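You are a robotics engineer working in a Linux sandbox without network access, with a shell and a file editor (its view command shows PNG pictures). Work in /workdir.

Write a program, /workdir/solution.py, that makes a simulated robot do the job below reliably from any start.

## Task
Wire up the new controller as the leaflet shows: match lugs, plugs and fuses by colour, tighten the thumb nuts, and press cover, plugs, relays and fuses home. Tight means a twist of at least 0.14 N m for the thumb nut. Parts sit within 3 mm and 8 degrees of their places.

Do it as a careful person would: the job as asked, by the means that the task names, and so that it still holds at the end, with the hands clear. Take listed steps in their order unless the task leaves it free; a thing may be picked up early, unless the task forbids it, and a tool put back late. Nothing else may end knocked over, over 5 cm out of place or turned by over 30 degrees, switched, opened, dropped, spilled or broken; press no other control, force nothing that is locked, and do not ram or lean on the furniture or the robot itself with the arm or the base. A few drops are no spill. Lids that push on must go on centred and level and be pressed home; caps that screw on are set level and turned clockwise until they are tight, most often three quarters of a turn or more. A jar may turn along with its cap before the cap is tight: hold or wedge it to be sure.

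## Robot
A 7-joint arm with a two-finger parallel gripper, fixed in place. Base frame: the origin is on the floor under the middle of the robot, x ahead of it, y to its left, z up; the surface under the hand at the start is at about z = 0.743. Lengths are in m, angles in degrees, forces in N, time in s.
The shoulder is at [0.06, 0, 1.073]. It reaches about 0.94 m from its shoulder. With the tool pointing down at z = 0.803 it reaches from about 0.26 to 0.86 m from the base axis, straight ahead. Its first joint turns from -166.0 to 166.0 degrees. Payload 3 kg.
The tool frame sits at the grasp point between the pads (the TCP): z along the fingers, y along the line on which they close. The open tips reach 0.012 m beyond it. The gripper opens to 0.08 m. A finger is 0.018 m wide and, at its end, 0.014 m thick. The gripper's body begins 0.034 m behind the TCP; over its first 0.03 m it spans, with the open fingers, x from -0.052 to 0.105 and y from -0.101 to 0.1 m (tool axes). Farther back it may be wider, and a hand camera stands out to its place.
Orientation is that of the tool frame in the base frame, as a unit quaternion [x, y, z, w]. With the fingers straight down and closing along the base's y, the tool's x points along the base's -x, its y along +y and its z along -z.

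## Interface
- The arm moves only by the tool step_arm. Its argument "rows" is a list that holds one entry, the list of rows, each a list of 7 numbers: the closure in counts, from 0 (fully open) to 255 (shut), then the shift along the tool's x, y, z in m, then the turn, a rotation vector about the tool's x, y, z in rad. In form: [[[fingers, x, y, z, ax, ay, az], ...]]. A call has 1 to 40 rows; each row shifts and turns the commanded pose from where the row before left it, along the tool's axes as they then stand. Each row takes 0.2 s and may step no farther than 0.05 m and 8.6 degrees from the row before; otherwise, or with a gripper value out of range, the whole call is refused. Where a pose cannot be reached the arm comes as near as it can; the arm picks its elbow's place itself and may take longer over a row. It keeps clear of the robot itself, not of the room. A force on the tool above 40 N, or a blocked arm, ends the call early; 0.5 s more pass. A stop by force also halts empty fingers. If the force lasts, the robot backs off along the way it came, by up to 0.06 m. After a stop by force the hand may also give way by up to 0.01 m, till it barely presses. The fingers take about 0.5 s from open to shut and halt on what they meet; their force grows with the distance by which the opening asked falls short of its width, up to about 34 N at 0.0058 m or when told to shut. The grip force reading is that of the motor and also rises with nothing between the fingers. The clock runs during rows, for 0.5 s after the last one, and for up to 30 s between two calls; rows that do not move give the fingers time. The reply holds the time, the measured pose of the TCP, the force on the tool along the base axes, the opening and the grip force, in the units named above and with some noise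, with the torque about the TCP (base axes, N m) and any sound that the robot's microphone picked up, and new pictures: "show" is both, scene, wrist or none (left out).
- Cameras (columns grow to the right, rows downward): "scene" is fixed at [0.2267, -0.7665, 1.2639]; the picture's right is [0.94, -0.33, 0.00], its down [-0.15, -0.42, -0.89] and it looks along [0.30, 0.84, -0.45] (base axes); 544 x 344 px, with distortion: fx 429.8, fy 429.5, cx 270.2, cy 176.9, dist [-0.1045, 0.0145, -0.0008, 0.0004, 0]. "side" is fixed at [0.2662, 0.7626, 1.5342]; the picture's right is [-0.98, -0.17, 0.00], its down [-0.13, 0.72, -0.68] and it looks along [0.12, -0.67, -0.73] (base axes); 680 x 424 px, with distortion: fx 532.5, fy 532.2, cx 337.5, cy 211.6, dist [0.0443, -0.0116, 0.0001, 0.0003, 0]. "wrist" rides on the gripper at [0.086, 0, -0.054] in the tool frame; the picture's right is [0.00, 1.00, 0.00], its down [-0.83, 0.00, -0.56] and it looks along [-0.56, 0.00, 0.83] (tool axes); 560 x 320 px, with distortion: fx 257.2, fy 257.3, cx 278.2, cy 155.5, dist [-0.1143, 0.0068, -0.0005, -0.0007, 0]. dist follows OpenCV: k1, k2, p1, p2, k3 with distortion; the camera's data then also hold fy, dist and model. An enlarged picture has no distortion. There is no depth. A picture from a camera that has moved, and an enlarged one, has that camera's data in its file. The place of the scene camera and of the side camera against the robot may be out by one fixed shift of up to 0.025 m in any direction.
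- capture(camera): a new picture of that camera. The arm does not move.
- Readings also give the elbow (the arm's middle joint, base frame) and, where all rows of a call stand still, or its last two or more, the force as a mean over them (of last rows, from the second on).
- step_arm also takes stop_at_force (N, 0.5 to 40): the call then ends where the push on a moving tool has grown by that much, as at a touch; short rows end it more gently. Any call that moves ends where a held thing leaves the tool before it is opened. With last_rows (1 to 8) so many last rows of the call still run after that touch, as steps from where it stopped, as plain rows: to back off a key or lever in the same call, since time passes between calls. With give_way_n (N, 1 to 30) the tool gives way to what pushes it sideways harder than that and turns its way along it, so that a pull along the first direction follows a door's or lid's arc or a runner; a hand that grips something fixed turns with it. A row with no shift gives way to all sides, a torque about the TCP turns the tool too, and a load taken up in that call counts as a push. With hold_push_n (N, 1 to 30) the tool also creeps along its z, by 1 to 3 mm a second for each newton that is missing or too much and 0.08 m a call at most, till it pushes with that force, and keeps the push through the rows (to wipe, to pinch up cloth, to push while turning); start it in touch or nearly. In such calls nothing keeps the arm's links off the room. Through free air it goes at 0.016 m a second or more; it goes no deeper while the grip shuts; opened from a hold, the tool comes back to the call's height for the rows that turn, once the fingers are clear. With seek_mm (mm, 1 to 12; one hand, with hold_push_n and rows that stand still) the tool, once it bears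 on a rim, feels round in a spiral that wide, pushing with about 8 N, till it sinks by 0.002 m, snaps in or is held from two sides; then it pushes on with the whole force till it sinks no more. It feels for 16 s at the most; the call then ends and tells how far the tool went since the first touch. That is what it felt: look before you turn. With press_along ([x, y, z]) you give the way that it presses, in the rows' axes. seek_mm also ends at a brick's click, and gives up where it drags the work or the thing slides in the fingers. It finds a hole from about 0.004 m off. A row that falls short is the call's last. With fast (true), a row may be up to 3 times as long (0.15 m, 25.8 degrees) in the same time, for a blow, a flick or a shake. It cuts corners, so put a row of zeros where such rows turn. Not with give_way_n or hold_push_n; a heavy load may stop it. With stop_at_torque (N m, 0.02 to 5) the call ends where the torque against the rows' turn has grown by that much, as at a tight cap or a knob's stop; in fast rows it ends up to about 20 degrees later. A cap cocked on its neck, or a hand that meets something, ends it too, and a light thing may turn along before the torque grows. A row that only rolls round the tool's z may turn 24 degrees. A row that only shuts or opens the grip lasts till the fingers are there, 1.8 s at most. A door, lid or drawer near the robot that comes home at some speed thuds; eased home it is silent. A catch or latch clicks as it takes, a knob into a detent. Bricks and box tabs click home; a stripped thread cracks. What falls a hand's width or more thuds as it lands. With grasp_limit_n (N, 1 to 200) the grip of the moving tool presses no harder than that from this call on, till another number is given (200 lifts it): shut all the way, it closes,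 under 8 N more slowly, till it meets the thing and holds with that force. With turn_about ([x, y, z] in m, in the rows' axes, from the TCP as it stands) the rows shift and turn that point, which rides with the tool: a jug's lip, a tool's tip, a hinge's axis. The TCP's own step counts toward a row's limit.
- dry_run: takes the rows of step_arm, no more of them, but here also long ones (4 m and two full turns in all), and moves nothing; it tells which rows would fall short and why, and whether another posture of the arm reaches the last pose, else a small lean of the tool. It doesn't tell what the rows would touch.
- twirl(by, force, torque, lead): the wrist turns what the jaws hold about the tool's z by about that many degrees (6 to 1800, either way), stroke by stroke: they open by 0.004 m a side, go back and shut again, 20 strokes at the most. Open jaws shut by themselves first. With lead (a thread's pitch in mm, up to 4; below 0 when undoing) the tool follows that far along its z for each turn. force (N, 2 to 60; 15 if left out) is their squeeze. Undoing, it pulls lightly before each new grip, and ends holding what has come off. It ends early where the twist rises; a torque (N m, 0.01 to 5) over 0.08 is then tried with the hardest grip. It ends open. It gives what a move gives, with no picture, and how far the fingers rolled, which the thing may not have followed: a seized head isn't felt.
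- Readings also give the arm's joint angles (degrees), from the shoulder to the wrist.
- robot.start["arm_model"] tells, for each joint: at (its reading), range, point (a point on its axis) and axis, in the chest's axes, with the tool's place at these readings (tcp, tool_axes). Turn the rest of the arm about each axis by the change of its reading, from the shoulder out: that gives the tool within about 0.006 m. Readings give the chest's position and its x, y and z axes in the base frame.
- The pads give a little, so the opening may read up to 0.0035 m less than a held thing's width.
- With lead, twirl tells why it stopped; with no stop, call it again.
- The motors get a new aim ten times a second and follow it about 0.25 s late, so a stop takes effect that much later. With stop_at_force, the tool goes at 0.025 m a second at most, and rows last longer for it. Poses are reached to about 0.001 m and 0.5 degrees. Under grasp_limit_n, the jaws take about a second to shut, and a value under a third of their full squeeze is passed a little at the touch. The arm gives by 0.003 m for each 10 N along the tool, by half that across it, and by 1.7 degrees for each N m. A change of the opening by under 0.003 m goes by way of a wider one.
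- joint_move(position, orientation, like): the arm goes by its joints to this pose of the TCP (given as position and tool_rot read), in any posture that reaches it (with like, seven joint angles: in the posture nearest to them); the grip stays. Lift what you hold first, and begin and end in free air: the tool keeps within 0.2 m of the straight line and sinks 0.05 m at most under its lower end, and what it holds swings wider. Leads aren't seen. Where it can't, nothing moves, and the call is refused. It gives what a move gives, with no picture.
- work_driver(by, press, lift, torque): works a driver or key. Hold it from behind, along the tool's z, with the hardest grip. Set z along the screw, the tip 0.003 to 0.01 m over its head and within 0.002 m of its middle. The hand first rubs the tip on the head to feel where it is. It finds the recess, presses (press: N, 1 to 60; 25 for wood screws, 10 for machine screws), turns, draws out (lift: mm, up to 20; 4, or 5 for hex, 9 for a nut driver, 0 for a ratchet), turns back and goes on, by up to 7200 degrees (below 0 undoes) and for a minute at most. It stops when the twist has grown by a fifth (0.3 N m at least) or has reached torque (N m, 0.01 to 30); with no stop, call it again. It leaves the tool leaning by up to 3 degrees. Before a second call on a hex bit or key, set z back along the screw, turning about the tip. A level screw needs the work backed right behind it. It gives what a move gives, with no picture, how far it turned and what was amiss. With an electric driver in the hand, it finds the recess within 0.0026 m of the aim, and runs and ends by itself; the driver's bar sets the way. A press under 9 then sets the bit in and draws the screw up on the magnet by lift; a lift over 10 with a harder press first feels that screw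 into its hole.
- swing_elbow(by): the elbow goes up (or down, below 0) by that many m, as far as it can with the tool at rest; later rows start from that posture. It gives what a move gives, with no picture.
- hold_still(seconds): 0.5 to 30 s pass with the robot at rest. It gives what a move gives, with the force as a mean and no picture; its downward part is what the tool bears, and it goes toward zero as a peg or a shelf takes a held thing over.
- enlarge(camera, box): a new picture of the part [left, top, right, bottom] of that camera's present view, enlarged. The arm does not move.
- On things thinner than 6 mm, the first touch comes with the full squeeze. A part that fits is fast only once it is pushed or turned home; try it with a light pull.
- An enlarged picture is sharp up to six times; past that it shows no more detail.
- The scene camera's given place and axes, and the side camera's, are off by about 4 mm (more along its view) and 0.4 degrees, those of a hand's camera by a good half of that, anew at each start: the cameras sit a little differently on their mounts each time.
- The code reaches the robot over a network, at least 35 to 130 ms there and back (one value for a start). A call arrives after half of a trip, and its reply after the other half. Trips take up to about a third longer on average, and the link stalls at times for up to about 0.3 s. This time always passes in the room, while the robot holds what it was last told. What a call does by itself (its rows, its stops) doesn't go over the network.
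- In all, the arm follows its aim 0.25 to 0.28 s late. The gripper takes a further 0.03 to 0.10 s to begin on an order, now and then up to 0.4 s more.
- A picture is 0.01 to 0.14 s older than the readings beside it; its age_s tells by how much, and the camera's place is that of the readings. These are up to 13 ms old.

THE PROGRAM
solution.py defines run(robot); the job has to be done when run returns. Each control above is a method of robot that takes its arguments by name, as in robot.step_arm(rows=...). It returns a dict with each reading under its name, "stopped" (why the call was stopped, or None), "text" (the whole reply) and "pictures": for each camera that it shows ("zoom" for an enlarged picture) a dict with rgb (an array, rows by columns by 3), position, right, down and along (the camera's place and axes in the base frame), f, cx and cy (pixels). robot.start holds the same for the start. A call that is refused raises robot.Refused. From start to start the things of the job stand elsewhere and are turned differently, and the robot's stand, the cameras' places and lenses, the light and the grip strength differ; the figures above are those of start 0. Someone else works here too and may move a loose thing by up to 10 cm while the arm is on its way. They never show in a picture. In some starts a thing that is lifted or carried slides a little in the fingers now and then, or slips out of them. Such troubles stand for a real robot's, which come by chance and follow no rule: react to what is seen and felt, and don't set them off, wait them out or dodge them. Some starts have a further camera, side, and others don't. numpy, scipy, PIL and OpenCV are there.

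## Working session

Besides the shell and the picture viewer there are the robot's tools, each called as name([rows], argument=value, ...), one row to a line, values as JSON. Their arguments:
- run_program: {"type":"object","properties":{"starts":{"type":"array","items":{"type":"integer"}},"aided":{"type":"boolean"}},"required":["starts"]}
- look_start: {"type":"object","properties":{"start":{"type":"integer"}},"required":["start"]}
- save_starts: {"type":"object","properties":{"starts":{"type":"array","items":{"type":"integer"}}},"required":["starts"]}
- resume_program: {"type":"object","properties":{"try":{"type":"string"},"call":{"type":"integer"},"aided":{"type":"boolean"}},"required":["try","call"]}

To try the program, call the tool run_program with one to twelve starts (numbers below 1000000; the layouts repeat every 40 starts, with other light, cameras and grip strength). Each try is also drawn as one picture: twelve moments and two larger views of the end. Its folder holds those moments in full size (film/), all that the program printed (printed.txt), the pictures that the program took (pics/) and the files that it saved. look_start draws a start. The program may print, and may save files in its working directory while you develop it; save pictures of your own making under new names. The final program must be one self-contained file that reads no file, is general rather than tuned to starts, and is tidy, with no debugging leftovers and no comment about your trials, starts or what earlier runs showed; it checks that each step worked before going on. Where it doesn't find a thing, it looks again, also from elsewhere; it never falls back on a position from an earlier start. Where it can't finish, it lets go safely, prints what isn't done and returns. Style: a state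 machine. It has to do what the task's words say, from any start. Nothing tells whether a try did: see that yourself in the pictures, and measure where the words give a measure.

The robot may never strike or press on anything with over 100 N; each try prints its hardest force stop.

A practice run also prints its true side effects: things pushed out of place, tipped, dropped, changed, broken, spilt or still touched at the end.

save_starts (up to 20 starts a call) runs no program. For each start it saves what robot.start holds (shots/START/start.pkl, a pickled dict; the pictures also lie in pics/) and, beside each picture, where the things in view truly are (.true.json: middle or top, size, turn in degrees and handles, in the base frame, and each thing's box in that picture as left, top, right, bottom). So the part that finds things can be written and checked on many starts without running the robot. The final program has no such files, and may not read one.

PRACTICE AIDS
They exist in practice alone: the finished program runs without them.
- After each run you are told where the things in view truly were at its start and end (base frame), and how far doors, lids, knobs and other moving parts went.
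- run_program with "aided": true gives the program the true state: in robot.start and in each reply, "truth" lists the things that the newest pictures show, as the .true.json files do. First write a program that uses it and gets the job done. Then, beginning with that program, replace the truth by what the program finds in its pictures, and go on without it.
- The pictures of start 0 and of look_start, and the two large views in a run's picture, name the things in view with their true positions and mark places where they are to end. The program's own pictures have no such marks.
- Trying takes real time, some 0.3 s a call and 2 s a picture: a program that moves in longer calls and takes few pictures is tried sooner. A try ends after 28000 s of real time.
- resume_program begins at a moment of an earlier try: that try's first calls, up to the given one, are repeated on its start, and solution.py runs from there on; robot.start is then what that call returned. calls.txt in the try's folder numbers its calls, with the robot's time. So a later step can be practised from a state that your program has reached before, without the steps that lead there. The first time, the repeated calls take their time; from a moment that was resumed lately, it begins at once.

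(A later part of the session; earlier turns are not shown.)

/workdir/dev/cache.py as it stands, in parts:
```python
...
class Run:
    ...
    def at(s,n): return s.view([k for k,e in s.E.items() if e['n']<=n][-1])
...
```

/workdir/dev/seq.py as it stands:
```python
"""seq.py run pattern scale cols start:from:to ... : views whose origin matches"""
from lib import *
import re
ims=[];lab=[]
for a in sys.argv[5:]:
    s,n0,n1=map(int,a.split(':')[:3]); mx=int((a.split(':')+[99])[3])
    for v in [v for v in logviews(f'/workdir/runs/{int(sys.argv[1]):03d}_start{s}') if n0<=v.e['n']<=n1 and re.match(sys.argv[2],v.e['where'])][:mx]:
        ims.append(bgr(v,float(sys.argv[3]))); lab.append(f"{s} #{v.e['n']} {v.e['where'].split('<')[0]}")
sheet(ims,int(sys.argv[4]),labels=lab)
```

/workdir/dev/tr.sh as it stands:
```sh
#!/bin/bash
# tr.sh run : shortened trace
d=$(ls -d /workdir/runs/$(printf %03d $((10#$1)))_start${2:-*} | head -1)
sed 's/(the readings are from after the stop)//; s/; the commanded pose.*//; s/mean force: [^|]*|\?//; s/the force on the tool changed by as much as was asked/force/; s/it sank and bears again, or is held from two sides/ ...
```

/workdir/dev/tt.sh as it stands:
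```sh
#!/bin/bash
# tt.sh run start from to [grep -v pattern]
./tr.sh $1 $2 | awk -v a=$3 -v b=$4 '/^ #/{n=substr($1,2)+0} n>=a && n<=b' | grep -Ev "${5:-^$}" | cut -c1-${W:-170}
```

```bash
cd /workdir; cat src/60_job.py; cat dev/tracer.py; cat dev/ex/lugs.py 2>/dev/null || cat ex/lugs.py
```

```text
# --------------------------------------------------------------------------- the job

BENCH_TILES = [(x, y) for x in (-30, 130, 280) for y in (-260, -30, 200, 430)]
# Parts that could bounce off the bench if they fell are carried over its middle.
WAY_ROUND_BLOCK = [(110, 200), (110, -130)]


class Job:
    """The state machine. Each state is a method that does one step and gives the next state."""

    MOST_SETBACKS = 10
    MOST_MOVES = 5

    def __init__(self, robot):
        self.arm = Arm(robot)
        self.terrain = Terrain()
        self.board_guesses = rough_board_poses(self.arm)
        lugs = [Lug(colour) for colour in STUDS]
        nuts = [Nut(lug, lugs[::-1] if lug is lugs[0] else [lug]) for lug in lugs]
        self.pressed_in = ([Cover()] + [Plug(colour) for colour in PLUG_SOCKETS]
                           + [Relay(n) for n in range(len(RELAY_SOCKETS))] + [Fuse(colour) for colour in FUSE_HOLDERS])
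        self.parts = lugs + nuts + self.pressed_in
        self.part = self.pose = self.wide = self.grip = self.goal = self.held = self.failed_state = None
        self.candidates, self.views, self.awkward_spots = iter(()), [], []
        self.aside, self.tries_in_hand = False, 0

    # ---- states

    def find_board(self):
        for rough, share in self.board_guesses:
            if share > 0.6 and locate_board(self.arm, rough):
                return self.next_part
        print("The board is nowhere to be seen.")
        return self.finish

    def next_part(self):
        """Takes the first part in the leaflet's order that is not in its seat, or may have been knocked loose."""
        for part in self.pressed_in:
            if part.done and any(part.shape.depth(apply(inverse(part.seat), [spot])) < 55 for spot in self.arm.pops):
                part.done, part.is_fast, part.was_put_in = False, False, True
        self.arm.pops.clear()
        part = next((part for part in self.parts if not part.done), None)
        if part is None:
            return self.final_check
        if part.setbacks > self.MOST_SETBACKS:
            return self.finish
        self.turn_to(part)
        return self.check if part.was_put_in else self.review

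    def review(self):
        """Makes sure that the parts which this one covers are still in place."""
        part = self.part
        if not self.all_home(part.relies_on):
            return self.next_part
        self.turn_to(part)
        return self.search

    def search(self):
        """Looks closely at each thing that may be the part, until one is."""
        for rough, self.wide in self.candidates:
            self.pose, self.views = self.part.identify(self.arm, self.terrain, rough, self.wide)
            if self.pose is not None:
                rough, self.part.last_seen = self.pose, self.pose[:3, 3]
                self.terrain.survey([self.wide, *self.views], self.part.shape, self.pose)
            for other in self.movable_parts()[::-1]:
                if self.part.lies_under(other, rough, self.wide, self.terrain):
                    return self.set_aside(other)
            if self.pose is not None:
                return self.plan
        raise Setback("it is nowhere to be seen")

    def plan(self):
        """Chooses a grip and a goal. A kinked wire is first drawn out straight."""
        part, planner = self.part, Planner(self.arm, self.terrain, self.part)
        if part.misses >= 2 + part.tumbles:
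            return self.drag
        route = (part.is_kinked and planner.best_route(self.pose, True)) or planner.best_route(self.pose, self.aside)
        if route and (route.goal.is_seat or part.times_moved < self.MOST_MOVES + part.setbacks):
            _, self.grip, self.goal = route
            return self.approach
        self.awkward_spots.append(self.pose[:3, 3])
        neighbour = None if self.aside else self.neighbour()
        return self.drag if neighbour is None else self.set_aside(neighbour)

    def drag(self):
        """Where no grip has room: rakes the part towards open ground, or presses the fingertips on it and draws it there."""
        arm, part, planner = self.arm, self.part, Planner(self.arm, self.terrain, self.part)
        way, part.misses = planner.way_out(self.pose), 0
        stroke, hand = planner.rake(self.pose, way), planner.touch_point(self.pose, way)
        if stroke:
            part.tried_hands.append(stroke[0])
            arm.travel(lifted(stroke[0], 20), opening=1)
            arm.settle(lifted(stroke[0], 14))
            arm.touch(stroke[0], 5)
            arm.touch(shift((stroke[1] - stroke[0])[:3, 3]) @ arm.aim, 12)
        elif hand is not None:
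            arm.travel(lifted(hand, 12), opening=1)
            arm.touch(lifted(hand, -6), 4)
            arm.follow(shift(planner.DRAG * way) @ arm.aim, step=3, hold_push_n=7)
        part.last_seen = self.pose[:3, 3] + planner.RAKE * way
        raise Setback("there was no room to grip it")

    def approach(self):
        """Brings the open fingers over the part and looks at it once more."""
        arm, part = self.arm, self.part
        arm.unwind(self.pose[:3, 3])
        arm.travel(lifted(self.grip.hand, 50), opening=self.grip.opening)
        view = arm.look(part.middle(self.pose), part.field)
        if view.sees(apply(self.pose, part.blob.points)).mean() < 0.5:
            return self.pick_up
        pose, quality = fit(part.shape, self.pose, [view], (1.5, 1.5, 1, 2, 2, 3), FAR_REACHES)
        if quality < 0.45:
            raise Setback("it is no longer where it was seen")
        self.views.append(view)
        pose, _ = fit(part.shape, pose, self.views, part.slack, (1.4, 0.9, 0.6, 0.45))
        (distance, angle), moved, self.pose = gap(pose, self.pose), (pose - self.pose)[:3, 3], pose
        if (distance > 3 or angle > 6) and len(self.views) < 5:
            return self.plan
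        self.grip = self.grip._replace(hand=shift(moved) @ self.grip.hand)
        return self.pick_up

    def pick_up(self):
        arm, part, grip = self.arm, self.part, self.grip
        part.tried_hands.append(grip.hand)
        part.misses += not part.is_engaged(self.pose)
        if not any(self.reach_down(grip.hand @ shift(0, nudge, 0)) for nudge in (0, 1.6, -1.6)):
            self.awkward_spots.append(self.pose[:3, 3])
            raise Setback("the fingers meet something beside it")
        arm.grasp()
        self.held, self.tries_in_hand = inverse(arm.pose) @ grip.hand @ grip.held, 0
        self.held[1, 3] = grip.held[1, 3]
        self.check_width()
        if self.goal.is_seat and part.is_engaged(self.pose):
            self.held = min((self.held @ twin for twin in part.symmetries), key=lambda held: gap(arm.pose @ held, part.seat)[1])
            return self.put_in
        if part.tumbles and part.misses > 1 and all(gap(nest, self.pose)[0] > 6 for nest in part.nests):
            self.work_loose()
        way = part.way_from_under(self.loose_parts(), self.pose, self.wide, self.terrain)
        if way is not None:
            arm.touch(shift(28 * way + 2 * Z) @ arm.aim, 5, step=5)
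        arm.move(lifted(arm.aim, 10), lifted(arm.aim, np.clip(part.carrying_height - arm.aim[2, 3], 15, 30)), step=12)
        self.check_width()
        part.misses = 0
        return self.carry

    def carry(self):
        arm, part, goal = self.arm, self.part, self.goal
        over = lifted(part.entry(goal.pose), 8 + part.way_in[0]) if goal.is_seat else lifted(goal.pose, 22)
        height = max(part.carrying_height, 75 * self.aside)
        if part.tumbles and arm.pose[1, 3] > 0 > over[1, 3] + 100:
            for x, y in WAY_ROUND_BLOCK:
                arm.travel(placed(arm.aim, (x, min(y, arm.pose[1, 3]), height)), height=height, step=20)
        arm.travel(self.hand_for(over), height=height, step=20, **part.caution)
        self.check_width()
        self.held = part.pose_in_hand(arm, self.held)
        if goal.is_seat and not self.has_room(goal.pose @ inverse(self.held)):
            print(f"{part.name}: it has slid in the fingers")
            part.setbacks += 1
            return self.put_back
        return self.put_in if goal.is_seat else self.set_down

    def put_back(self):
        self.goal = Goal(0.0, self.part.refuge(self.terrain, self.grip.hand @ self.grip.held), None, False)
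        return self.carry

    def put_in(self):
        self.part.was_put_in, self.part.is_fast = True, False
        self.part.last_seen = self.part.lost_at = self.part.seat[:3, 3]
        self.part.install(self.arm, self.held)
        self.held = None
        self.arm.pops.clear()
        return self.check

    def set_down(self):
        self.part.ease(self.arm, self.held)
        hand = self.hand_for(self.goal.pose)
        self.arm.settle(lifted(hand, 14))
        self.arm.touch(lifted(hand, -1), 4)
        self.held, self.part.last_seen = None, self.goal.pose[:3, 3]
        self.part.times_moved += 1
        self.part.was_put_in = self.part.is_near_seat(self.part.last_seen)
        self.arm.let_go(8)
        return self.next_part

    def check(self):
        """Looks whether the part sits in its seat. If it is only near that, it is taken again from there."""
        part = self.part
        part.was_put_in = False
        if self.looks_home():
            part.done = True
            return self.next_part
        if self.pose is None:
            raise Setback("it is not seen at its seat")
        print(f"{part.name}: it is not home yet")
        part.setbacks += 1
        part.last_seen, part.was_put_in = self.pose[:3, 3], part.is_engaged(self.pose)
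        self.terrain.survey(self.views, part.shape, self.pose)
        return self.plan if part.setbacks <= self.MOST_SETBACKS else self.finish

    def recover(self):
        """After a setback: tries the seat once more, then puts the part back, then lets go of it where it is."""
        arm, part = self.arm, self.part
        if part is None:
            return self.find_board
        part.setbacks += 1
        part.done &= part.setbacks <= self.MOST_SETBACKS
        if self.failed_state == self.recover:
            return self.next_part
        if self.held is not None:
            self.tries_in_hand += 1
            if self.holds_part() and self.failed_state == self.put_in:
                arm.move(shift(part.way_in) @ arm.pose, step=5)
                return self.put_back if self.tries_in_hand > 1 else self.carry
            if self.holds_part() and isinstance(part, Wired):
                arm.move(shift(30 * unit((OUTLET - arm.pose[:3, 3]) * (1, 1, 0))) @ arm.pose, step=10)
            part.last_seen = part.lost_at = arm.pose[:3, 3]
            self.held = None
        part.was_put_in |= self.failed_state != self.check and part.is_near_seat(part.last_seen)
        self.let_go_safely()
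        arm.unwind(arm.pose[:3, 3])
        return self.next_part

    def final_check(self):
        return self.finish if self.all_home(self.pressed_in[::-1]) else self.next_part

    def finish(self):
        with contextlib.suppress(Setback, self.arm.robot.Refused):
            if self.part:
                self.let_go_safely()
                self.arm.travel(hand_pose((80, 0, 220), 0))
        left = [part.name for part in self.parts if not part.done]
        print("Not done: " + ", ".join(left) + "." if left else "The controller is wired up.")
        return None

    # ---- helpers

    def turn_to(self, part, aside=False):
        """Makes this the part that the states work on. `aside`: it is only to be moved out of the way."""
        self.part, self.aside, self.candidates = part, aside, self.look_around(part)
        installed = [other for other in self.parts if other.done and other is not part]
        self.terrain.furnish(installed, part.lost_at)
        self.arm.scenery = [(BOARD, np.eye(4)), (TRAY, np.eye(4))] + [(p.shape, p.seat) for p in installed if not isinstance(p, Lug)]

    def set_aside(self, other):
        print(f"{self.part.name}: the {other.name} is in the way")
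        other.times_in_the_way += 1
        self.turn_to(other, aside=True)
        return self.search

    def loose_parts(self):
        return [other for other in self.parts if other is not self.part and not other.done]

    def movable_parts(self):
        return [other for other in self.loose_parts() if other.stances and other.times_in_the_way < 2 + min(other.setbacks, 3)]

    def neighbour(self):
        """Another loose part that lies close enough to this one to hinder the fingers, or None."""
        for other in self.movable_parts():
            for pose, score in sightings(other, self.wide, self.terrain):
                apart = self.part.shape.depth(apply(inverse(self.pose), [other.middle(pose)]))[0]
                if score > 0.5 and 3 < apart < 35 and other.identify(self.arm, self.terrain, pose, self.wide)[0] is not None:
                    other.last_seen = pose[:3, 3]
                    return other
        return None

    def look_around(self, part):
        """Rough poses of things that may be the part, each with its view: first where it is likeliest, then everywhere."""
        def appeal(sighting):
            spot, score = sighting[0][:3, 3], sighting[1]
            if self.aside and part.last_seen is not None:
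                return score - norm(spot - part.last_seen) / 200
            return score - 0.2 * sum(norm((spot - awkward)[:2]) < 12 for awkward in self.awkward_spots[-2:])

        likely = part.likely_spots()
        for spots, yaw, lean in ((likely, 0, part.survey_lean), (likely, 70, 10), (BENCH_TILES, 0, part.survey_lean)):
            for spot in spots:
                point = np.array([*spot, 5.0])
                try:
                    self.arm.unwind(point)
                    self.arm.travel(self.arm.outlook(point, yaw, lean, 320))
                except Setback:
                    if self.arm.reply["stopped"]:
                        raise
                    continue
                view = self.arm.look(point, 420, exact=False)
                least = 0.33 if part.setbacks and spots is likely else 0.42
                found = [sighting for sighting in sightings(part, view, self.terrain)[:4] if sighting[1] > least]
                for pose, _ in sorted(found, key=appeal, reverse=True):
                    yield pose, view

    def looks_home(self):
        """Whether the part is seen in its seat, from one side or from another."""
        sights = []
        for yaw in self.part.check_yaws:
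            pose, view = self.part.look_at_seat(self.arm, yaw)
            if pose is not None and self.part.is_home(pose):
                return True
            sights.append((pose, view))
        self.pose = next((pose for pose, _ in sights if pose is not None), None)
        self.wide, self.views = view, [view for _, view in sights]
        return False

    def all_home(self, parts):
        """Looks at installed parts again. One that has left its seat is to be done anew."""
        for part in parts:
            self.turn_to(part)
            if not self.looks_home():
                part.done, part.was_put_in = False, True
                part.setbacks += 1
                return False
        return True

    def reach_down(self, hand):
        """Lowers the open fingers around the part. Tells whether they got there."""
        arm = self.arm
        clear = self.part.depth_below_top(self.grip) + 4
        if arm.pose[2, 3] < hand[2, 3] + clear:
            arm.move(at_least(arm.aim, hand[2, 3] + clear), step=8)
        arm.settle(lifted(hand, clear), step=12)
        if not arm.touch(hand, 7):
            return arm.is_at(hand)
        short = arm.pose[2, 3] - hand[2, 3]
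        arm.move(lifted(arm.aim, 0.6))
        return short < 3 and arm.is_at(hand)

    def work_loose(self):
        """Rocks a part that may be wedged from side to side, while drawing it towards open ground."""
        arm, way = self.arm, Planner(self.arm, self.terrain, self.part).way_out(self.pose)
        begin, pivot = arm.pose, shift(arm.pose[:3, 3] - 60 * way)
        for count, rock in enumerate((7, -7, 9, -9, 0), 1):
            rocked = pivot @ turn(Z, rock) @ inverse(pivot) @ begin
            arm.follow(shift(count * (1.5 * way + 0.7 * Z)) @ rocked, step=2, sweep=4, stop_at_force=36)

    def holds_part(self):
        doubt = 0 if self.goal.is_seat else self.grip.doubt
        least = max(2, self.grip.width - 3.6 - doubt * self.part.tumbles)
        return self.arm.opening == 0 and least < self.arm.width < self.grip.width + 1.6 + doubt

    def has_room(self, hand):
        return self.terrain.intrusion(self.terrain.fixed, hand[None], self.arm.width)[0] < 3 and self.arm.margin(hand) > 0

    def hand_for(self, pose):
        """The hand's pose that brings the held part to this pose or, if there is no room for that, at least to its place."""
        exact, planned = pose @ inverse(self.held), pose @ inverse(self.grip.held)
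        return exact if self.has_room(exact) else shift((pose - planned @ self.held)[:3, 3]) @ planned

    def check_width(self):
        if not self.holds_part():
            raise Setback("the fingers do not hold it as planned")

    def let_go_safely(self):
        """Lowers whatever is between the fingers until it bears on something, opens them and draws back."""
        arm = self.arm
        if arm.opening == 0 and arm.width > 2:
            room = -self.terrain.intrusion(self.terrain.ground, arm.pose[None], arm.width)[0]
            arm.touch(lifted(arm.pose, 1 - room), 4, step=5)
        arm.let_go(8 if arm.opening < 20 else 0)
        arm.move(at_least(arm.aim, 62), step=10)
        arm.stay(4, opening=60)


def run(robot):
    job = Job(robot)
    state = job.find_board
    while state:
        try:
            state = state()
        except (Setback, robot.Refused) as trouble:
            print(f"{job.part.name if job.part else 'board'}: {trouble}")
            job.failed_state, state = state, job.recover
import pickle,time,sys as _sys
np.set_printoptions(suppress=True,precision=2,linewidth=170)
LOG=open('log.pkl','wb'); NCALL=[0]; T0=time.time(); NV=[0]
_OUT=_sys.stdout; _sys.stdout=open('trace.txt','w',buffering=1)
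TIME_LIMIT=2400; SKIP_AFTER=10
class Counted:
    def __init__(s,r): s._r=r; s.start=r.start; s.Refused=r.Refused
    def __getattr__(s,n):
        f=getattr(s._r,n)
        def g(**kw):
            NCALL[0]+=1; s.kw={k:v for k,v in kw.items() if k!='rows'}; s.name=n
            return f(**kw)
        return g
_init=Arm.__init__
def _i(self,robot):
    r=Counted(robot)
    if RESUME: r.start={**RESUME['start'],**{k:v for k,v in robot.start.items() if k not in ('pictures','arm_model')}}; NCALL[0]=RESUME['n']; r.start['pictures']['wrist']['rgb']=np.zeros(RESUME['shape'],np.uint8)
    _init(self,r)
    st={k:v for k,v in r.start.items() if k!='pictures'}; st['pictures']={'wrist':{k:v for k,v in r.start['pictures']['wrist'].items() if k!='rgb'}}
    pickle.dump(dict(kind='start',n=0,start=st,shape=r.start['pictures']['wrist']['rgb'].shape),LOG)
RESUME=None
Arm.__init__=_i
def _where():
    f=_sys._getframe(2); o=[]
    while f and len(o)<2:
        if f.f_code.co_name not in ('follow','move','stay','run','<module>','_run_code','_run_module_as_main','_l','g','<genexpr>'): o.append(f.f_code.co_name)
        f=f.f_back
    return '<'.join(o)
_take=Arm.take_reply
STD=('clock','position','tool_rot','wrist_force','torque','width','finger_force','joint angles','elbow','chest ','joints allow','stops so far')
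def _t(self,reply,aim=None):
    r=_take(self,reply,aim); lean,yaw=self.attitude(self.pose)
    ex=[l for l in reply['text'].split('\n') if not l.startswith(STD)]
    print(f"  #{NCALL[0]} t{reply['clock']:.0f} {_where()} p{np.round(self.pose[:3,3],1)} y{yaw:.0f} l{norm(lean):.0f} d{np.round((self.pose-self.aim)[:3,3],1)} F{np.round(self.force,1)} w{self.width:.1f}/{reply['finger_force']:.0f}",' | '.join(ex))
    pickle.dump(dict(kind='move',n=NCALL[0],reply={k:v for k,v in reply.items() if k!='pictures'},pose=self.pose,aim=self.aim,kw=self.robot.kw,opening=self.opening,mount=dict(self.mount.__dict__)),LOG); LOG.flush()
    return r
Arm.take_reply=_t
_look=Arm.look
def _l(self,point,field,exact=True):
    v=_look(self,point,field,exact)
    print(f'  #{NCALL[0]} view {NV[0]} {_where()} at {np.round(point)}'); v.number=NV[0]; NV[0]+=1
    pickle.dump(dict(kind='view',n=NCALL[0],number=v.number,where=_where(),point=np.array(point),pose=self.pose,width=self.width,given=v.given,f=v.f,centre=v.centre,mount=dict(self.mount.__dict__),png=cv2.imencode('.jpg',v.rgb[:,:,::-1].astype(np.uint8),[cv2.IMWRITE_JPEG_QUALITY,98,cv2.IMWRITE_JPEG_SAMPLING_FACTOR,cv2.IMWRITE_JPEG_SAMPLING_FACTOR_444])[1].tobytes()),LOG); LOG.flush()
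    return v
Arm.look=_l
_fit=fit
def fit(shape,guess,views,*a,**k):
    p,q=_fit(shape,guess,views,*a,**k); who=_sys._getframe(1).f_code.co_name
    if who=='<genexpr>': who=_sys._getframe(2).f_code.co_name
    if shape is not BOARD and who not in ('best_fit','any_pose_in','pose_near_stud','fitted'): print(f'   fit {who} q{q:.2f} at{np.round(p[:3,3],1)} moved{np.round(np.r_[(p-guess)[:3,3],untwist(p@inverse(guess))[3:]],1)}')
    return p,q
def _pq(who,p,q): print(f'   fit {who} q{q:.2f} at{np.round(p[:3,3],1)} x{np.round(p[:3,0],2)} z{np.round(p[:3,2],2)}')
_bf=best_fit
def best_fit(fits):
    p,q=_bf(fits); _pq(_sys._getframe(1).f_code.co_name,p,q); return p,q
_ap=Part.any_pose_in
def _a(self,views,rough):
    p,q=_ap(self,views,rough); _pq('any_pose_in',p,q); return p,q
Part.any_pose_in=_a
_br=Planner.best_route
def _b(self,pose,aside):
    r=_br(self,pose,aside); arm=self.arm
    if not r: print('   route none'); return r
    g=r.grip; h=r.goal.pose@inverse(g.held); f=lambda h:f"y{arm.attitude(h)[1]:.0f} l{lean_of(h)*(1 if h[2,0]>=0 else -1):.0f} m{arm.margin(h):.0f}"
    print(f"   route cost {r.cost:.1f} w{g.width:.0f}/{g.opening:.0f} {f(g.hand)} -> {'seat' if r.goal.is_seat else np.round(r.goal.pose[:3,3])} {f(h)} coil {self.part.coil and round(self.part.coil)}")
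    return r
Planner.best_route=_b
PARTKEYS=('done','was_put_in','last_seen','lost_at','coil','tried_hands','setbacks','times_moved','times_in_the_way','is_fast','misses','is_kinked')
def _wrapstate(n):
    f=getattr(Job,n)
    def g(self):
        if n not in ('next_part','carry','review'): print(f'== {n} {self.part.name if self.part else ""} (after call {NCALL[0]}, cpu {time.process_time():.0f})')
        pickle.dump(dict(kind='state',n=NCALL[0],state=n,done=[p.name for p in self.parts if p.done],parts={p.name:{k:v for k,v in p.__dict__.items() if k in PARTKEYS} for p in self.parts},
            part=self.part and self.part.name,held=self.held,partpose=self.pose,goal=self.goal and tuple(self.goal),grip=self.grip and tuple(self.grip),offsets=self.arm.camera_offsets[-12:],
            aside=self.aside,coil=self.part and self.part.coil,wide=self.wide and self.wide.number,views=[v.number for v in self.views]),LOG)
        if self.arm.reply['clock']>TIME_LIMIT and n=='next_part': print('OUT OF TIME'); return self.finish
        if n=='next_part':
            for p in [p for p in self.parts if not p.done and (p.setbacks>SKIP_AFTER or getattr(p,'unseen',0)>1)]:
                print('SKIPPED',p.name); gone=[p]+[q for q in self.parts if getattr(q,'lug',None) is p]
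                self.parts=[q for q in self.parts if q not in gone]; self.pressed_in=[q for q in self.pressed_in if q not in gone]
                for q in self.parts: q.relies_on=[r for r in q.relies_on if r not in gone]
        try: return f(self)
        except Setback as e:
            if 'nowhere' in str(e): self.part.unseen=getattr(self.part,'unseen',0)+1
            raise
    g.__name__=n; setattr(Job,n,g)
for n in ('next_part','review','search','plan','approach','pick_up','carry','put_in','set_down','check','recover','final_check','finish','drag','put_back','mend','undo'):
    if hasattr(Job,n): _wrapstate(n)
_ji0=Job.__init__
def _j0(self,robot):
    _ji0(self,robot)
    if RESUME:
        self.arm.mount.__dict__.update(RESUME['mount']); self.arm.camera_offsets=RESUME['offsets']; self.arm.opening=RESUME['opening']
        self.arm.base_aim=inverse(self.arm.mount.to_work)@RESUME['aim']
        for p in self.parts: p.__dict__.update(RESUME['parts'].get(p.name,{}))
        self.find_board=self.next_part
        if RESUME['state'] in ('carry','put_in','check','set_down','search'):
            self.turn_to([p for p in self.parts if p.name==RESUME['part']][0],RESUME['aside']); self.held=RESUME['held']; self.pose=RESUME['partpose']; self.find_board=getattr(self,RESUME['state'])
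            if RESUME['grip']: self.grip=Grip(*RESUME['grip']); self.goal=Goal(*RESUME['goal'])
Job.__init__=_j0
_run=run
def run(robot):
    try: _run(robot)
    except Exception:
        import traceback; traceback.print_exc(file=_sys.stdout); raise
_js=Job.__init__
def _j1(self,robot):
    _js(self,robot)
    self.parts=[p for p in self.parts if isinstance(p,Lug)]
    self.pressed_in=list(self.parts)
Job.__init__=_j1
_fin=Job.finish
def finish(self):
    self.arm.travel(self.arm.outlook(np.array([110,20,5.]),0,-3,320)); self.arm.look(np.array([110,20,5.]),420,exact=False)
    return _fin(self)
Job.finish=finish
TIME_LIMIT=900
```

```bash
cd /workdir/dev; W=170 ./tt.sh 039 202 25 62 'fit ' | head -70; python seq.py 039 'approach|identify' 1.0 2 162:25:38:2 202:25:38:2
```

```text
 #25 t38 pick_up p[63. 121.3 43.8] y-89 l4 d[-0.1 0.1 -0. ] F[-0.2 0.9 0.4] w11.0/44 
 #26 t47 travel<carry p[35.1 -83. 45.8] y-0 l0 d[-1. 1. -0.2] F[-0.6 -0.7 0.2] w11.0/44 
 #27 view 9 pose_in_hand<carry at [18. -83. 37.]
== put_in black lug (after call 27, cpu 6)
 #28 t49 settle<install p[37. -82.6 37. ] y1 l2 d[-0.9 1.2 -0.8] F[-0.1 0.2 -0.2] w11.0/44 
 #29 t50 settle<install p[37.3 -83.4 38. ] y1 l2 d[-0.6 0.3 0.2] F[-1.1 0.4 -0.2] w11.0/44 
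 #30 t59 press<seek p[36.6 -80.9 26.8] y4 l1 d[0. 0. 0.] F[-0.8 -0.3 3.9] w11.0/44 went: [-0.0022, 0.0009, -0.0007] | stop 8: sank
 #31 t60 let_go<install p[36.5 -80.9 26.7] y4 l1 d[-0.1 0.1 -0.1] F[0.3 -0.1 -0.1] w18.7/0 
 #32 t62 let_go<install p[36. -81. 55.5] y4 l1 d[-0.7 -0.1 -1.3] F[-0.1 -0.4 -0.2] w18.7/0 
== check black lug (after call 32, cpu 6)
 #33 t63 travel<view_of_stud p[52.5 -83.9 106.7] y-0 l12 d[-2.1 0.1 -0.3] F[0.3 0.1 0.3] w18.7/0 
 #34 view 10 view_of_stud<look_at_seat at [20. -84. 22.]
== search blue lug (after call 34, cpu 6)
 #35 t66 travel<look_around p[85.9 147.7 237.1] y0 l3 d[1.3 -2.3 1. ] F[-0.6 -0. -0.1] w18.7/0 
 #36 view 11 look_around<search at [150. 150. 5.]
 #37 view 12 identify<identify at [100. 149. 6.]
== plan blue lug (after call 37, cpu 8)
 route cost 7.7 w11/20 y-82 l2 m20 -> seat y-0 l0 m43 coil 83
== approach blue lug (after call 37, cpu 8)
 #38 t71 travel<approach p[99.2 139.7 66.9] y-83 l2 d[-1.3 0.3 -0.7] F[-0.5 0.5 -0.1] w20.2/0 
 #39 view 13 approach at [98. 157. 6.]
== pick_up blue lug (after call 39, cpu 8)
 #40 t73 settle<reach_down p[99.6 141. 30.2] y-82 l2 d[-0.5 1.5 -1.1] F[-0. 1.3 -0.2] w20.2/0 
 #41 t74 settle<reach_down p[100. 139.9 30.9] y-82 l2 d[-0.2 0.4 -0.4] F[0.1 0.6 0. ] w20.2/0 
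 #42 t76 touch<reach_down p[100.1 139.2 18.4] y-82 l2 d[-0. -0.2 0.2] F[1. -0.1 -0.1] w20.2/0 heard: thud
 #43 t77 grasp<pick_up p[100. 139.1 18.3] y-82 l2 d[-0.1 -0.3 0.1] F[0.3 -0.1 -0. ] w11.0/16 
 #44 t78 grasp<pick_up p[100. 139.1 18.3] y-82 l2 d[-0.1 -0.3 0.1] F[0. -0.1 0.1] w11.0/16 
 #45 t79 grasp<pick_up p[100. 139.1 18.3] y-82 l2 d[-0.1 -0.3 0.1] F[0.2 -0.1 -0.4] w10.8/44 
 #46 t81 touch<pick_up p[73.7 140.5 21.4] y-82 l2 d[1.6 -0.7 1.2] F[0.8 -0.3 -0.3] w10.8/44 
 #47 t82 pick_up p[72. 140.9 47.4] y-83 l2 d[-0.2 -0.3 1.4] F[0.8 -2.3 -0.8] w10.8/44 
 #48 t90 travel<carry p[36.9 -43. 50.6] y-0 l0 d[0.7 -1.1 0.8] F[0.9 -0.2 -0.4] w10.8/44 
 #49 view 14 pose_in_hand<carry at [19. -43. 39.]
== put_in blue lug (after call 49, cpu 9)
 #50 t92 settle<install p[33.8 -42. 43. ] y0 l2 d[0.7 -0.2 1.5] F[-1.3 0.1 -0.7] w10.8/44 
 #51 t93 settle<install p[33.1 -42.7 42.2] y0 l2 d[-0.1 -0.9 0.7] F[-0.8 -0. 2.9] w10.8/44 
 #52 t94 settle<install p[33.3 -41.8 42.2] y0 l2 d[0.2 0.1 0.7] F[-0.5 -0.5 2.5] w10.8/44 
 #53 t98 press<seek p[32.1 -41.7 31.8] y0 l3 d[0. 0. 0.] F[-1.1 0.5 2.8] w10.8/44 went: [-0.0009, -0.0007, -0.0102] | stop 8: sank
 #54 t103 let_go<install p[32.1 -41.9 31.8] y0 l3 d[-0.1 -0.2 0. ] F[-0.1 -1.3 -0. ] w11.6/0 
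 #55 t105 let_go<install p[32.1 -41.9 31.8] y0 l3 d[-0.1 -0.2 0. ] F[-0.1 -0.6 -0. ] w11.5/0 
 #56 t106 touch<let_go p[32.1 -41.9 31.8] y0 l3 d[-3.1 -0.2 -0. ] F[-6.6 -0.1 2. ] w11.5/0 
 #57 t112 let_go<install p[32.1 -41.9 31.8] y0 l3 d[-3.1 -0.2 -0. ] F[-0.1 -0. 0. ] w11.5/0 
 #58 t114 let_go<install p[32.1 -41.9 31.8] y0 l3 d[-3.1 -0.2 -0. ] F[-0.2 -0.1 0.1] w11.5/0 
 #59 t115 touch<let_go p[32.2 -41.9 31.8] y0 l2 d[0. 0. 0.] F[0.5 0.1 0.8] w11.5/0 stop 2: force
 #60 t121 let_go<install p[32.1 -42. 31.8] y0 l3 d[-0.1 -0.1 0. ] F[-0. 0. 0.1] w11.5/0 
 #61 t122 let_go<install p[32.1 -42. 31.8] y0 l3 d[-0.1 -0.1 0. ] F[0.2 -0.2 -0.1] w11.5/0 
 #62 t124 touch<let_go p[32.2 -41.9 31.8] y0 l2 d[-3. -0. -0.] F[-8.6 0.1 5.3] w11.5/0 
```

View /tmp/m.png

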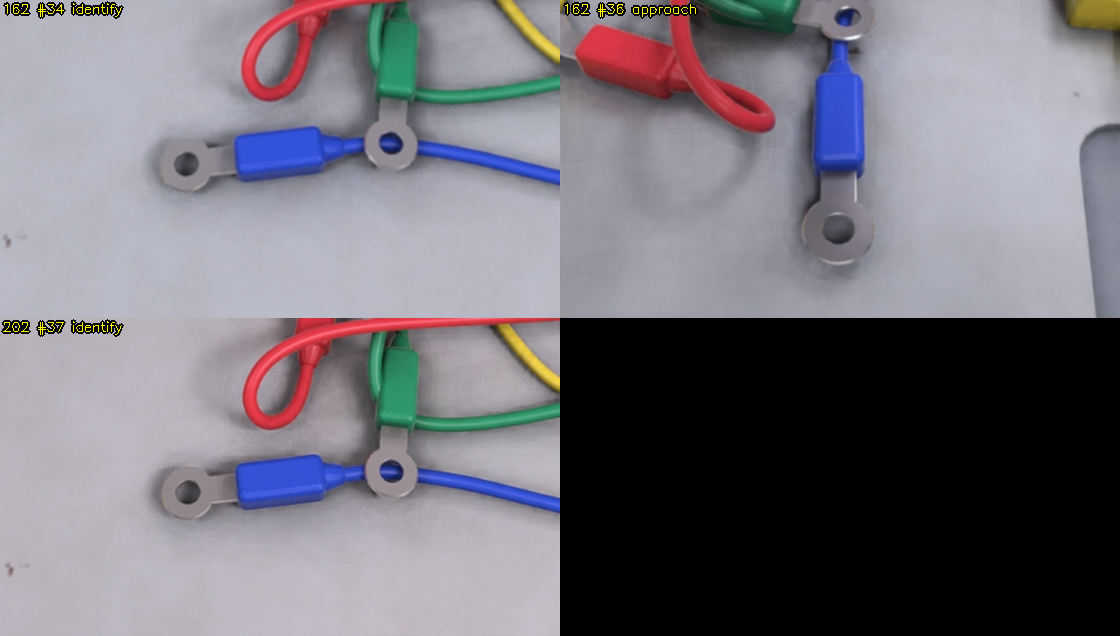

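```bash
cd /workdir/dev; W=190 ./tt.sh 039 162 32 52 'xxx' | head -50; python seq.py 039 '.' 0.8 3 162:32:60:9
```

```text
 #32 t67 travel<look_around p[85.2 148.6 238.7] y0 l3 d[0.6 -1.4 2.6] F[0.1 -0.7 -1.5] w19.2/0 
 #33 view 11 look_around<search at [150. 150. 5.]
 #34 view 12 identify<identify at [99. 149. 6.]
 fit lying_pose q0.74 at[98.5 148.9 5.7] x[-0.13 0.99 0.02] z[0.05 -0.01 1. ]
== plan blue lug (after call 34, cpu 8)
 route cost 8.2 w11/21 y-82 l1 m19 -> seat y0 l-0 m43 coil 82
== approach blue lug (after call 34, cpu 8)
 #35 t72 travel<approach p[99.9 138.3 68.3] y-82 l1 d[0. -1. 0.7] F[0.4 -0.4 0.3] w21.1/0 
 #36 view 13 approach at [97. 157. 6.]
 fit approach q0.71 at[98.9 149. 5.9] moved[0.4 0.1 0.2 -0. -1.3 -0.1]
 fit approach q0.74 at[98.8 148.9 5.1] moved[-0.1 -0.1 -0.9 0.6 1.3 -0.1]
== pick_up blue lug (after call 36, cpu 8)
 #37 t74 settle<reach_down p[100. 139. 30.3] y-82 l1 d[-0.1 -0.3 0.5] F[-0.3 0.4 0. ] w21.1/0 
 #38 t75 touch<reach_down p[100.3 140.2 22.9] y-82 l1 d[0. 0. 0.] F[-0.4 -1.6 6.1] w21.3/0 stop 6: the force on the tool passed its limit at 40 N 
 #39 t76 reach_down<pick_up p[99.9 140.2 23.2] y-82 l1 d[-0.4 0. -0.3] F[0.6 0.2 1. ] w20.9/0 
 #40 t77 reach_down<pick_up p[99.7 141.1 29.9] y-82 l1 d[-0.6 0.9 0.2] F[0.7 -0.1 -0.2] w20.9/0 
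 #41 t78 settle<reach_down p[100.4 139.8 29.8] y-82 l1 d[-1.3 0.3 0.1] F[-0.2 0.4 -0.6] w20.9/0 
 #42 t78 settle<reach_down p[101.1 139.8 29.6] y-82 l2 d[-0.5 0.3 -0.1] F[1.1 -0.1 0. ] w20.9/0 
 #43 t80 touch<reach_down p[102.7 139.5 23.3] y-82 l2 d[0. 0. 0.] F[-0.3 -0.6 1.2] w20.9/0 stop 6: force
 #44 t81 reach_down<pick_up p[101.7 138.8 23.7] y-82 l2 d[-1. -0.7 -0.2] F[-0.8 -0. 0.7] w20.9/0 
 #45 t82 reach_down<pick_up p[101.6 139. 30.2] y-82 l2 d[-1. -0.5 0.5] F[-0.5 0.4 0.2] w20.9/0 
 #46 t83 settle<reach_down p[97.9 138.5 29.8] y-82 l1 d[-0.6 -0.6 0.1] F[0.1 -0.1 0.2] w20.9/0 
 #47 t84 touch<reach_down p[97.7 138.5 17.6] y-82 l1 d[-0.8 -0.7 0.6] F[0.6 0.2 1.2] w21.0/1 
 #48 t86 grasp<pick_up p[97.9 138.4 17.9] y-82 l1 d[-0.6 -0.8 0.9] F[0.3 0.1 1.1] w11.5/9 
 #49 t87 grasp<pick_up p[97.7 137.7 18. ] y-82 l1 d[-0.7 -1.5 1. ] F[0.3 0. 0.6] w11.2/14 
 #50 t88 grasp<pick_up p[97.5 137.8 17.9] y-82 l1 d[-1. -1.4 0.9] F[0.2 -0.1 0.8] w10.6/31 
 #51 t90 touch<pick_up p[70.9 140. 19. ] y-82 l1 d[0.4 -0.6 0. ] F[1.3 -1. 0.4] w10.6/31 
 #52 t91 pick_up p[70.5 140.1 46.4] y-82 l1 d[-0. -0.4 0.4] F[1.1 -2. 0. ] w10.6/31 
```

View /tmp/m.png

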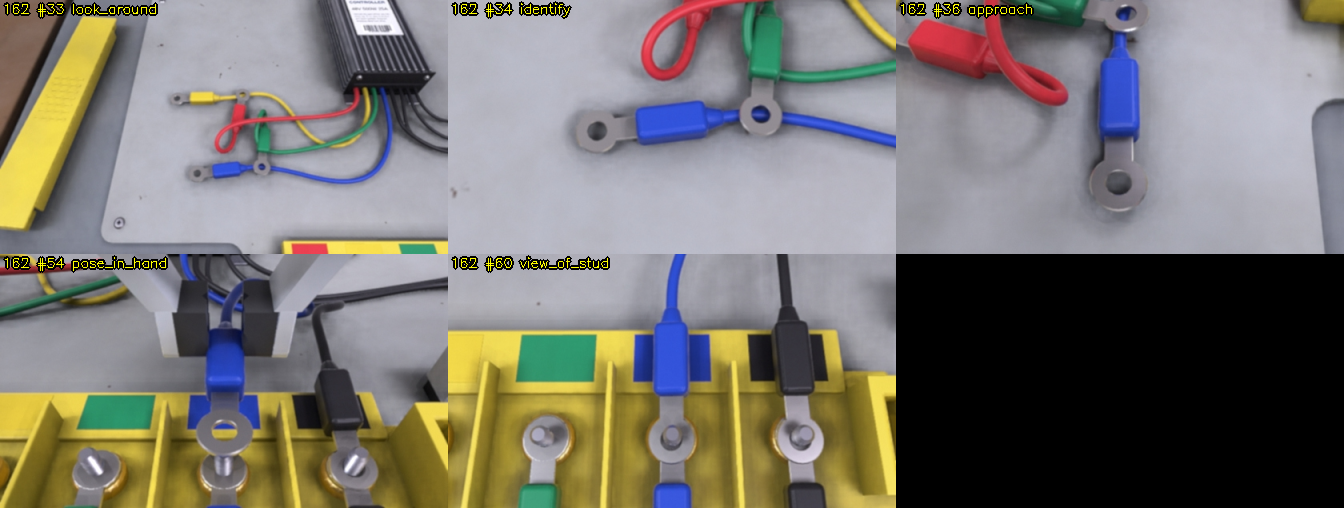

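```bash
cd /workdir/dev; W=210 ./tt.sh 039 242 186 215 'fit ' | head -50; grep -i "hardest" -r ../runs/039_start242/*.txt | head -3
```

```text
 #186 t348 travel<approach p[67.3 7.5 65.8] y4 l6 d[0.8 1.1 -1.8] F[-0.6 -0. -0.1] w21.8/0 
 #187 view 44 approach at [47. 5. 12.]
== pick_up green lug (after call 187, cpu 47)
 #188 t350 settle<reach_down p[66.4 7.8 39.8] y4 l6 d[-0.3 1.3 0.5] F[0. -1.1 0.1] w21.8/0 
 #189 t350 settle<reach_down p[67.6 6.9 39.5] y4 l6 d[0.9 0.4 0.2] F[0.1 -0.8 0.5] w21.8/0 
 #190 t351 settle<reach_down p[66.9 6.2 39.8] y4 l6 d[0.2 -0.2 0.5] F[-0.3 -0.1 -0.2] w21.8/0 
 #191 t354 touch<reach_down p[67. 6.2 17.1] y4 l6 d[0.4 -0.2 -0.7] F[0.1 -0.8 0.8] w21.8/0 
 #192 t359 grasp<pick_up p[67. 6.2 17. ] y4 l6 d[0.4 -0.2 -0.8] F[0.1 0. 0. ] w14.3/8 
 #193 t361 grasp<pick_up p[67. 6.2 17. ] y4 l6 d[0.4 -0.2 -0.8] F[0.3 -0.1 -0.3] w13.8/14 
 #194 t362 grasp<pick_up p[67.1 6.1 17. ] y4 l6 d[0.4 -0.3 -0.8] F[0.4 0. 0.1] w12.6/33 
 #195 t363 pick_up p[65.7 6.2 45.7] y4 l6 d[-0.9 -0.2 -0.3] F[0.9 -0.1 -0.4] w12.6/32 
 #196 t365 travel<carry p[36.3 -0.3 47.7] y0 l10 d[-0.5 -0.3 -0.2] F[0.6 -0.1 0.3] w12.6/32 
 #197 view 45 pose_in_hand<carry at [18. -0. 37.]
== put_in green lug (after call 197, cpu 48)
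 #198 t367 settle<install p[36.7 0.2 39.7] y-1 l9 d[-0.5 -0. -1.2] F[0.8 -0.6 0.6] w3.3/32 
 #199 t368 settle<install p[36.6 0.1 40.8] y-1 l9 d[-0.6 -0.1 -0. ] F[-0. 0.6 -0.2] w3.6/32 
 #200 t374 press<seek p[38.2 1.9 37.9] y-3 l9 d[0. 0. 0.] F[-0.2 -0.1 5.2] w3.2/32 went: [-0.0005, 0.0022, 0.0004] | stop 8: the force on the tool passed its limit at 40 N 
 #201 t376 press<seek p[37.7 2.5 37.2] y-3 l9 d[0. 0. 0.] F[-0.2 -0.6 0.7] w3.3/32 stop 1: the force on the tool passed its limit at 40 N 
green lug: the ring does not go over the stud
== recover green lug (after call 201, cpu 48)
 #202 t377 touch<let_go_safely p[37. 2.7 37.7] y-2 l9 d[0. 0. 0.] F[-1. -0.1 -0.4] w3.3/32 stop 1: the force on the tool passed its limit at 40 N 
 #203 t379 let_go<let_go_safely p[36.7 2.5 37.4] y-3 l9 d[0. 0. 0.] F[-4.8 -0.4 11.3] w7.8/0 stop 1: the force on the tool passed its limit at 40 N 
 #204 t380 let_go<let_go_safely p[36.7 2.6 37.4] y-2 l9 d[0. 0. 0.] F[-43.5 -5.3 87.3] w7.8/0 stop 1: the force on the tool passed its limit at 40 N 
 #205 t382 touch<let_go p[36.5 2.4 37.7] y-3 l8 d[0. 0. 0.] F[1.6 0. 0.4] w4.5/2 stop 1: force
 #206 t383 let_go<let_go_safely p[36. 2.8 36.6] y-3 l8 d[0. 0. 0.] F[-11.8 -2.1 24.8] w4.5/3 stop 1: the force on the tool passed its limit at 40 N 
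 #207 t385 let_go<let_go_safely p[36. 2.9 36.5] y-3 l8 d[-0.1 0.1 -0.1] F[-0.1 -0.4 3.5] w4.6/3 
 #208 t386 touch<let_go p[35.9 2.7 39.1] y-3 l8 d[-0.1 -0.2 -0.5] F[1.3 0.4 -1.2] w4.5/2 
 #209 t387 let_go<let_go_safely p[36.1 2.5 39.6] y-3 l8 d[0.1 -0.4 -0. ] F[0.8 0. 0.1] w11.6/0 
 #210 t389 let_go<let_go_safely p[35.2 2. 67.4] y-3 l8 d[-0.8 -0.9 -2.2] F[-0.5 0.4 -0.2] w11.6/0 
 #211 t391 let_go_safely<recover p[35.3 2.2 69. ] y-3 l8 d[-0.8 -0.7 -0.6] F[-0.1 -0.1 -0.2] w11.6/0 
 #212 t393 let_go_safely<recover p[35.3 2.2 68.9] y-3 l8 d[-0.8 -0.7 -0.7] F[0. 0. -0.] w60.0/0 
== check green lug (after call 212, cpu 48)
 #213 t394 travel<view_of_stud p[55.7 0.4 106.9] y0 l12 d[1.1 0.4 -0. ] F[1.1 0.1 -0.2] w60.0/0 
 #214 view 46 view_of_stud<look_at_seat at [20. 0. 22.]
== search yellow lug (after call 214, cpu 49)
 #215 t397 travel<look_around p[84.3 151.6 233.2] y0 l3 d[-0.2 1.6 -2.9] F[1.1 0.2 0.1] w60.0/0 
```

```bash
cd /workdir/dev; python seq.py 039 '.' 0.8 3 242:172:216:9; ls ../runs/039_start242/; grep -h -i "stops so far" ../runs/039_start242/*.txt | tail -2; python - <<'E'
from cache import *
r=Run('039',242)
for n in (198,200,203,204,205,206):
    print(n, r.at(n)['reply']['text'].replace('\n',' | ')[:600]); print()
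E
```

```text
calls.txt
film
film.png
log.pkl
pics
printed.txt
solution.py
trace.txtTraceback (most recent call last):
  File "<stdin>", line 4, in <module>
TypeError: 'View' object is not subscriptable
```

View /tmp/m.png

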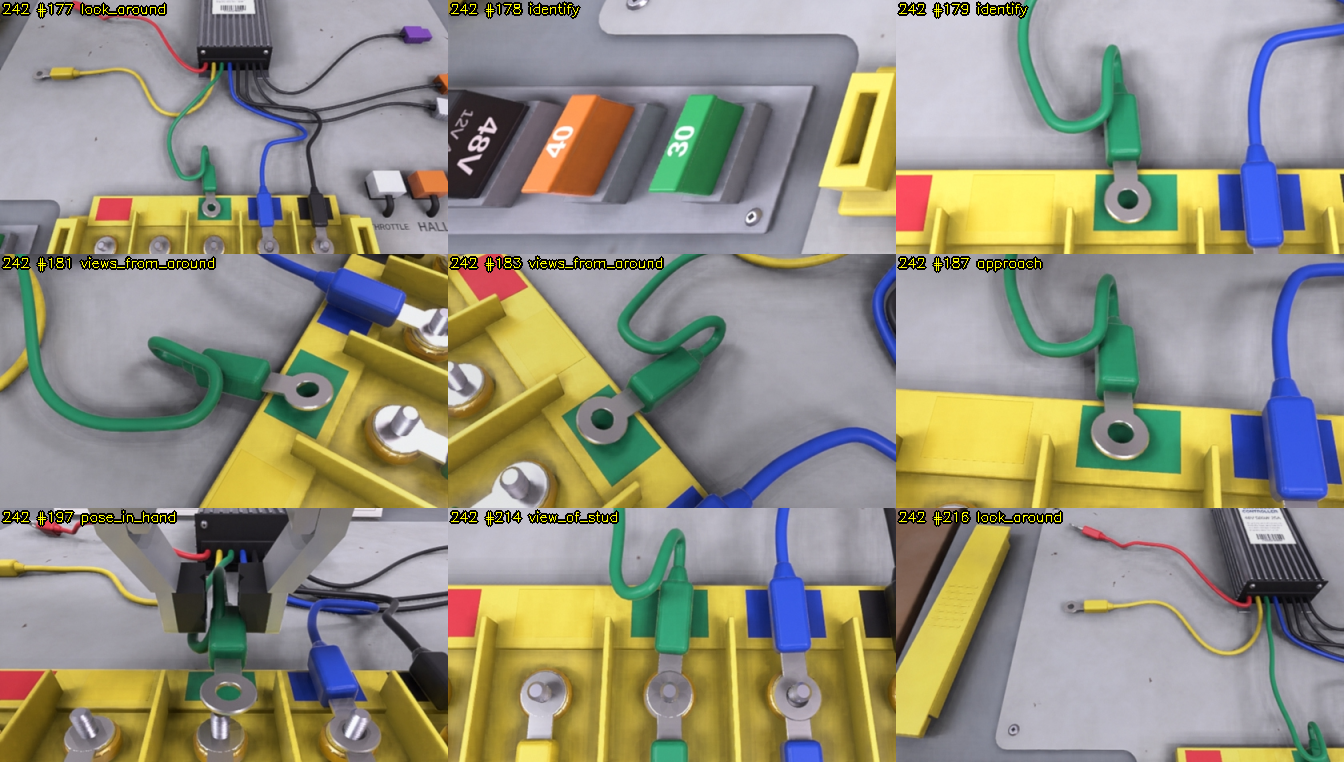

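```bash
cd /workdir/dev; cat cache.py | head -60; tail -3 ../runs/039_start242/printed.txt; cat sum.sh
```

```text
"""samples(run, where-prefix, part-substring): small cached lists of (start, state entry, view)"""
from replan import *
def mkview(e,m):
    G=e['given']
    v=View(dict(rgb=cv2.imdecode(np.frombuffer(e['png'],np.uint8),1)[:,:,::-1],f=e['f'],cx=e['centre'][0],cy=e['centre'][1],position=G[:3,3]/1000,right=G[:3,0],along=G[:3,2]),m,hand_shapes(m.to_work@inverse(e['mount']['to_work'])@e['pose'],e['width']))
    v.e=e; v.hand=e['pose']; return v
class Run:
    def __init__(s,run,start):
        s.d=f'/workdir/runs/{int(run):03d}_start{start}'; s.start=start; s.L=readlog(s.d); s.m=Mount(); s.m.__dict__.update([e for e in s.L if 'mount' in e][-1]['mount'])
        s.E={e['number']:e for e in s.L if e['kind']=='view'}
        st=None
        for e in s.L:
            if e['kind']=='state': st=e
            e['st']=st
    def view(s,number):
        e=s.E[number]; v=mkview(e,s.m); P=allparts()
        if e['st']: v.screens+=scenery([P[k] for k in e['st']['done'] if k!=e['st']['part']])
        return v
    def at(s,n): return s.view([k for k,e in s.E.items() if e['n']<=n][-1])
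    def views(s,where,part=''):
        for k,e in s.E.items():
            nx=s.E.get(k+1)
            if nx and nx['n']==e['n']+2 and nx['where']==e['where'] and np.allclose(nx['point'],e['point']) and gap(nx['pose'],e['pose'])[1]<2: continue
            if e['where'].startswith(where) and e['st'] and part in (e['st']['part'] or ''): yield s.view(k)
    def states(s,name,part=''): return [e for e in s.L if e['kind']=='state' and e['state']==name and part in (e['part'] or '')]
    def arm(s):
        r=FakeRobot(); r.start=dict(s.L[0]['start']); r.start['pictures']['wrist']['rgb']=np.zeros(s.L[0]['shape'],np.uint8)
        a=Arm(r); a.mount=s.m; return a
def runs(run,starts=None):
    for d in sorted(glob.glob(f'/workdir/runs/{int(run):03d}_start*')):
        s=int(d.split('start')[1])
        if not starts or s in starts: yield Run(run,s)
#!/bin/bash
# sum.sh run : setbacks of each start
for d in $(ls -dv /workdir/runs/$(printf %03d $((10#$1)))_start${2:-*}); do echo "--- $(basename $d)"; awk '/^  #/{n=$1} !/^  #|^   fit|^== |^TUMB|^ /{m=substr($0,1,84); if(m==p){printf " %s",n} else {printf "\n%s %s",m,n}; p=m}END{print ""}' $d/trace.txt | sed 's/thumb nut on the/nut/g; s/ stud:/:/; /^$/d'; done
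```

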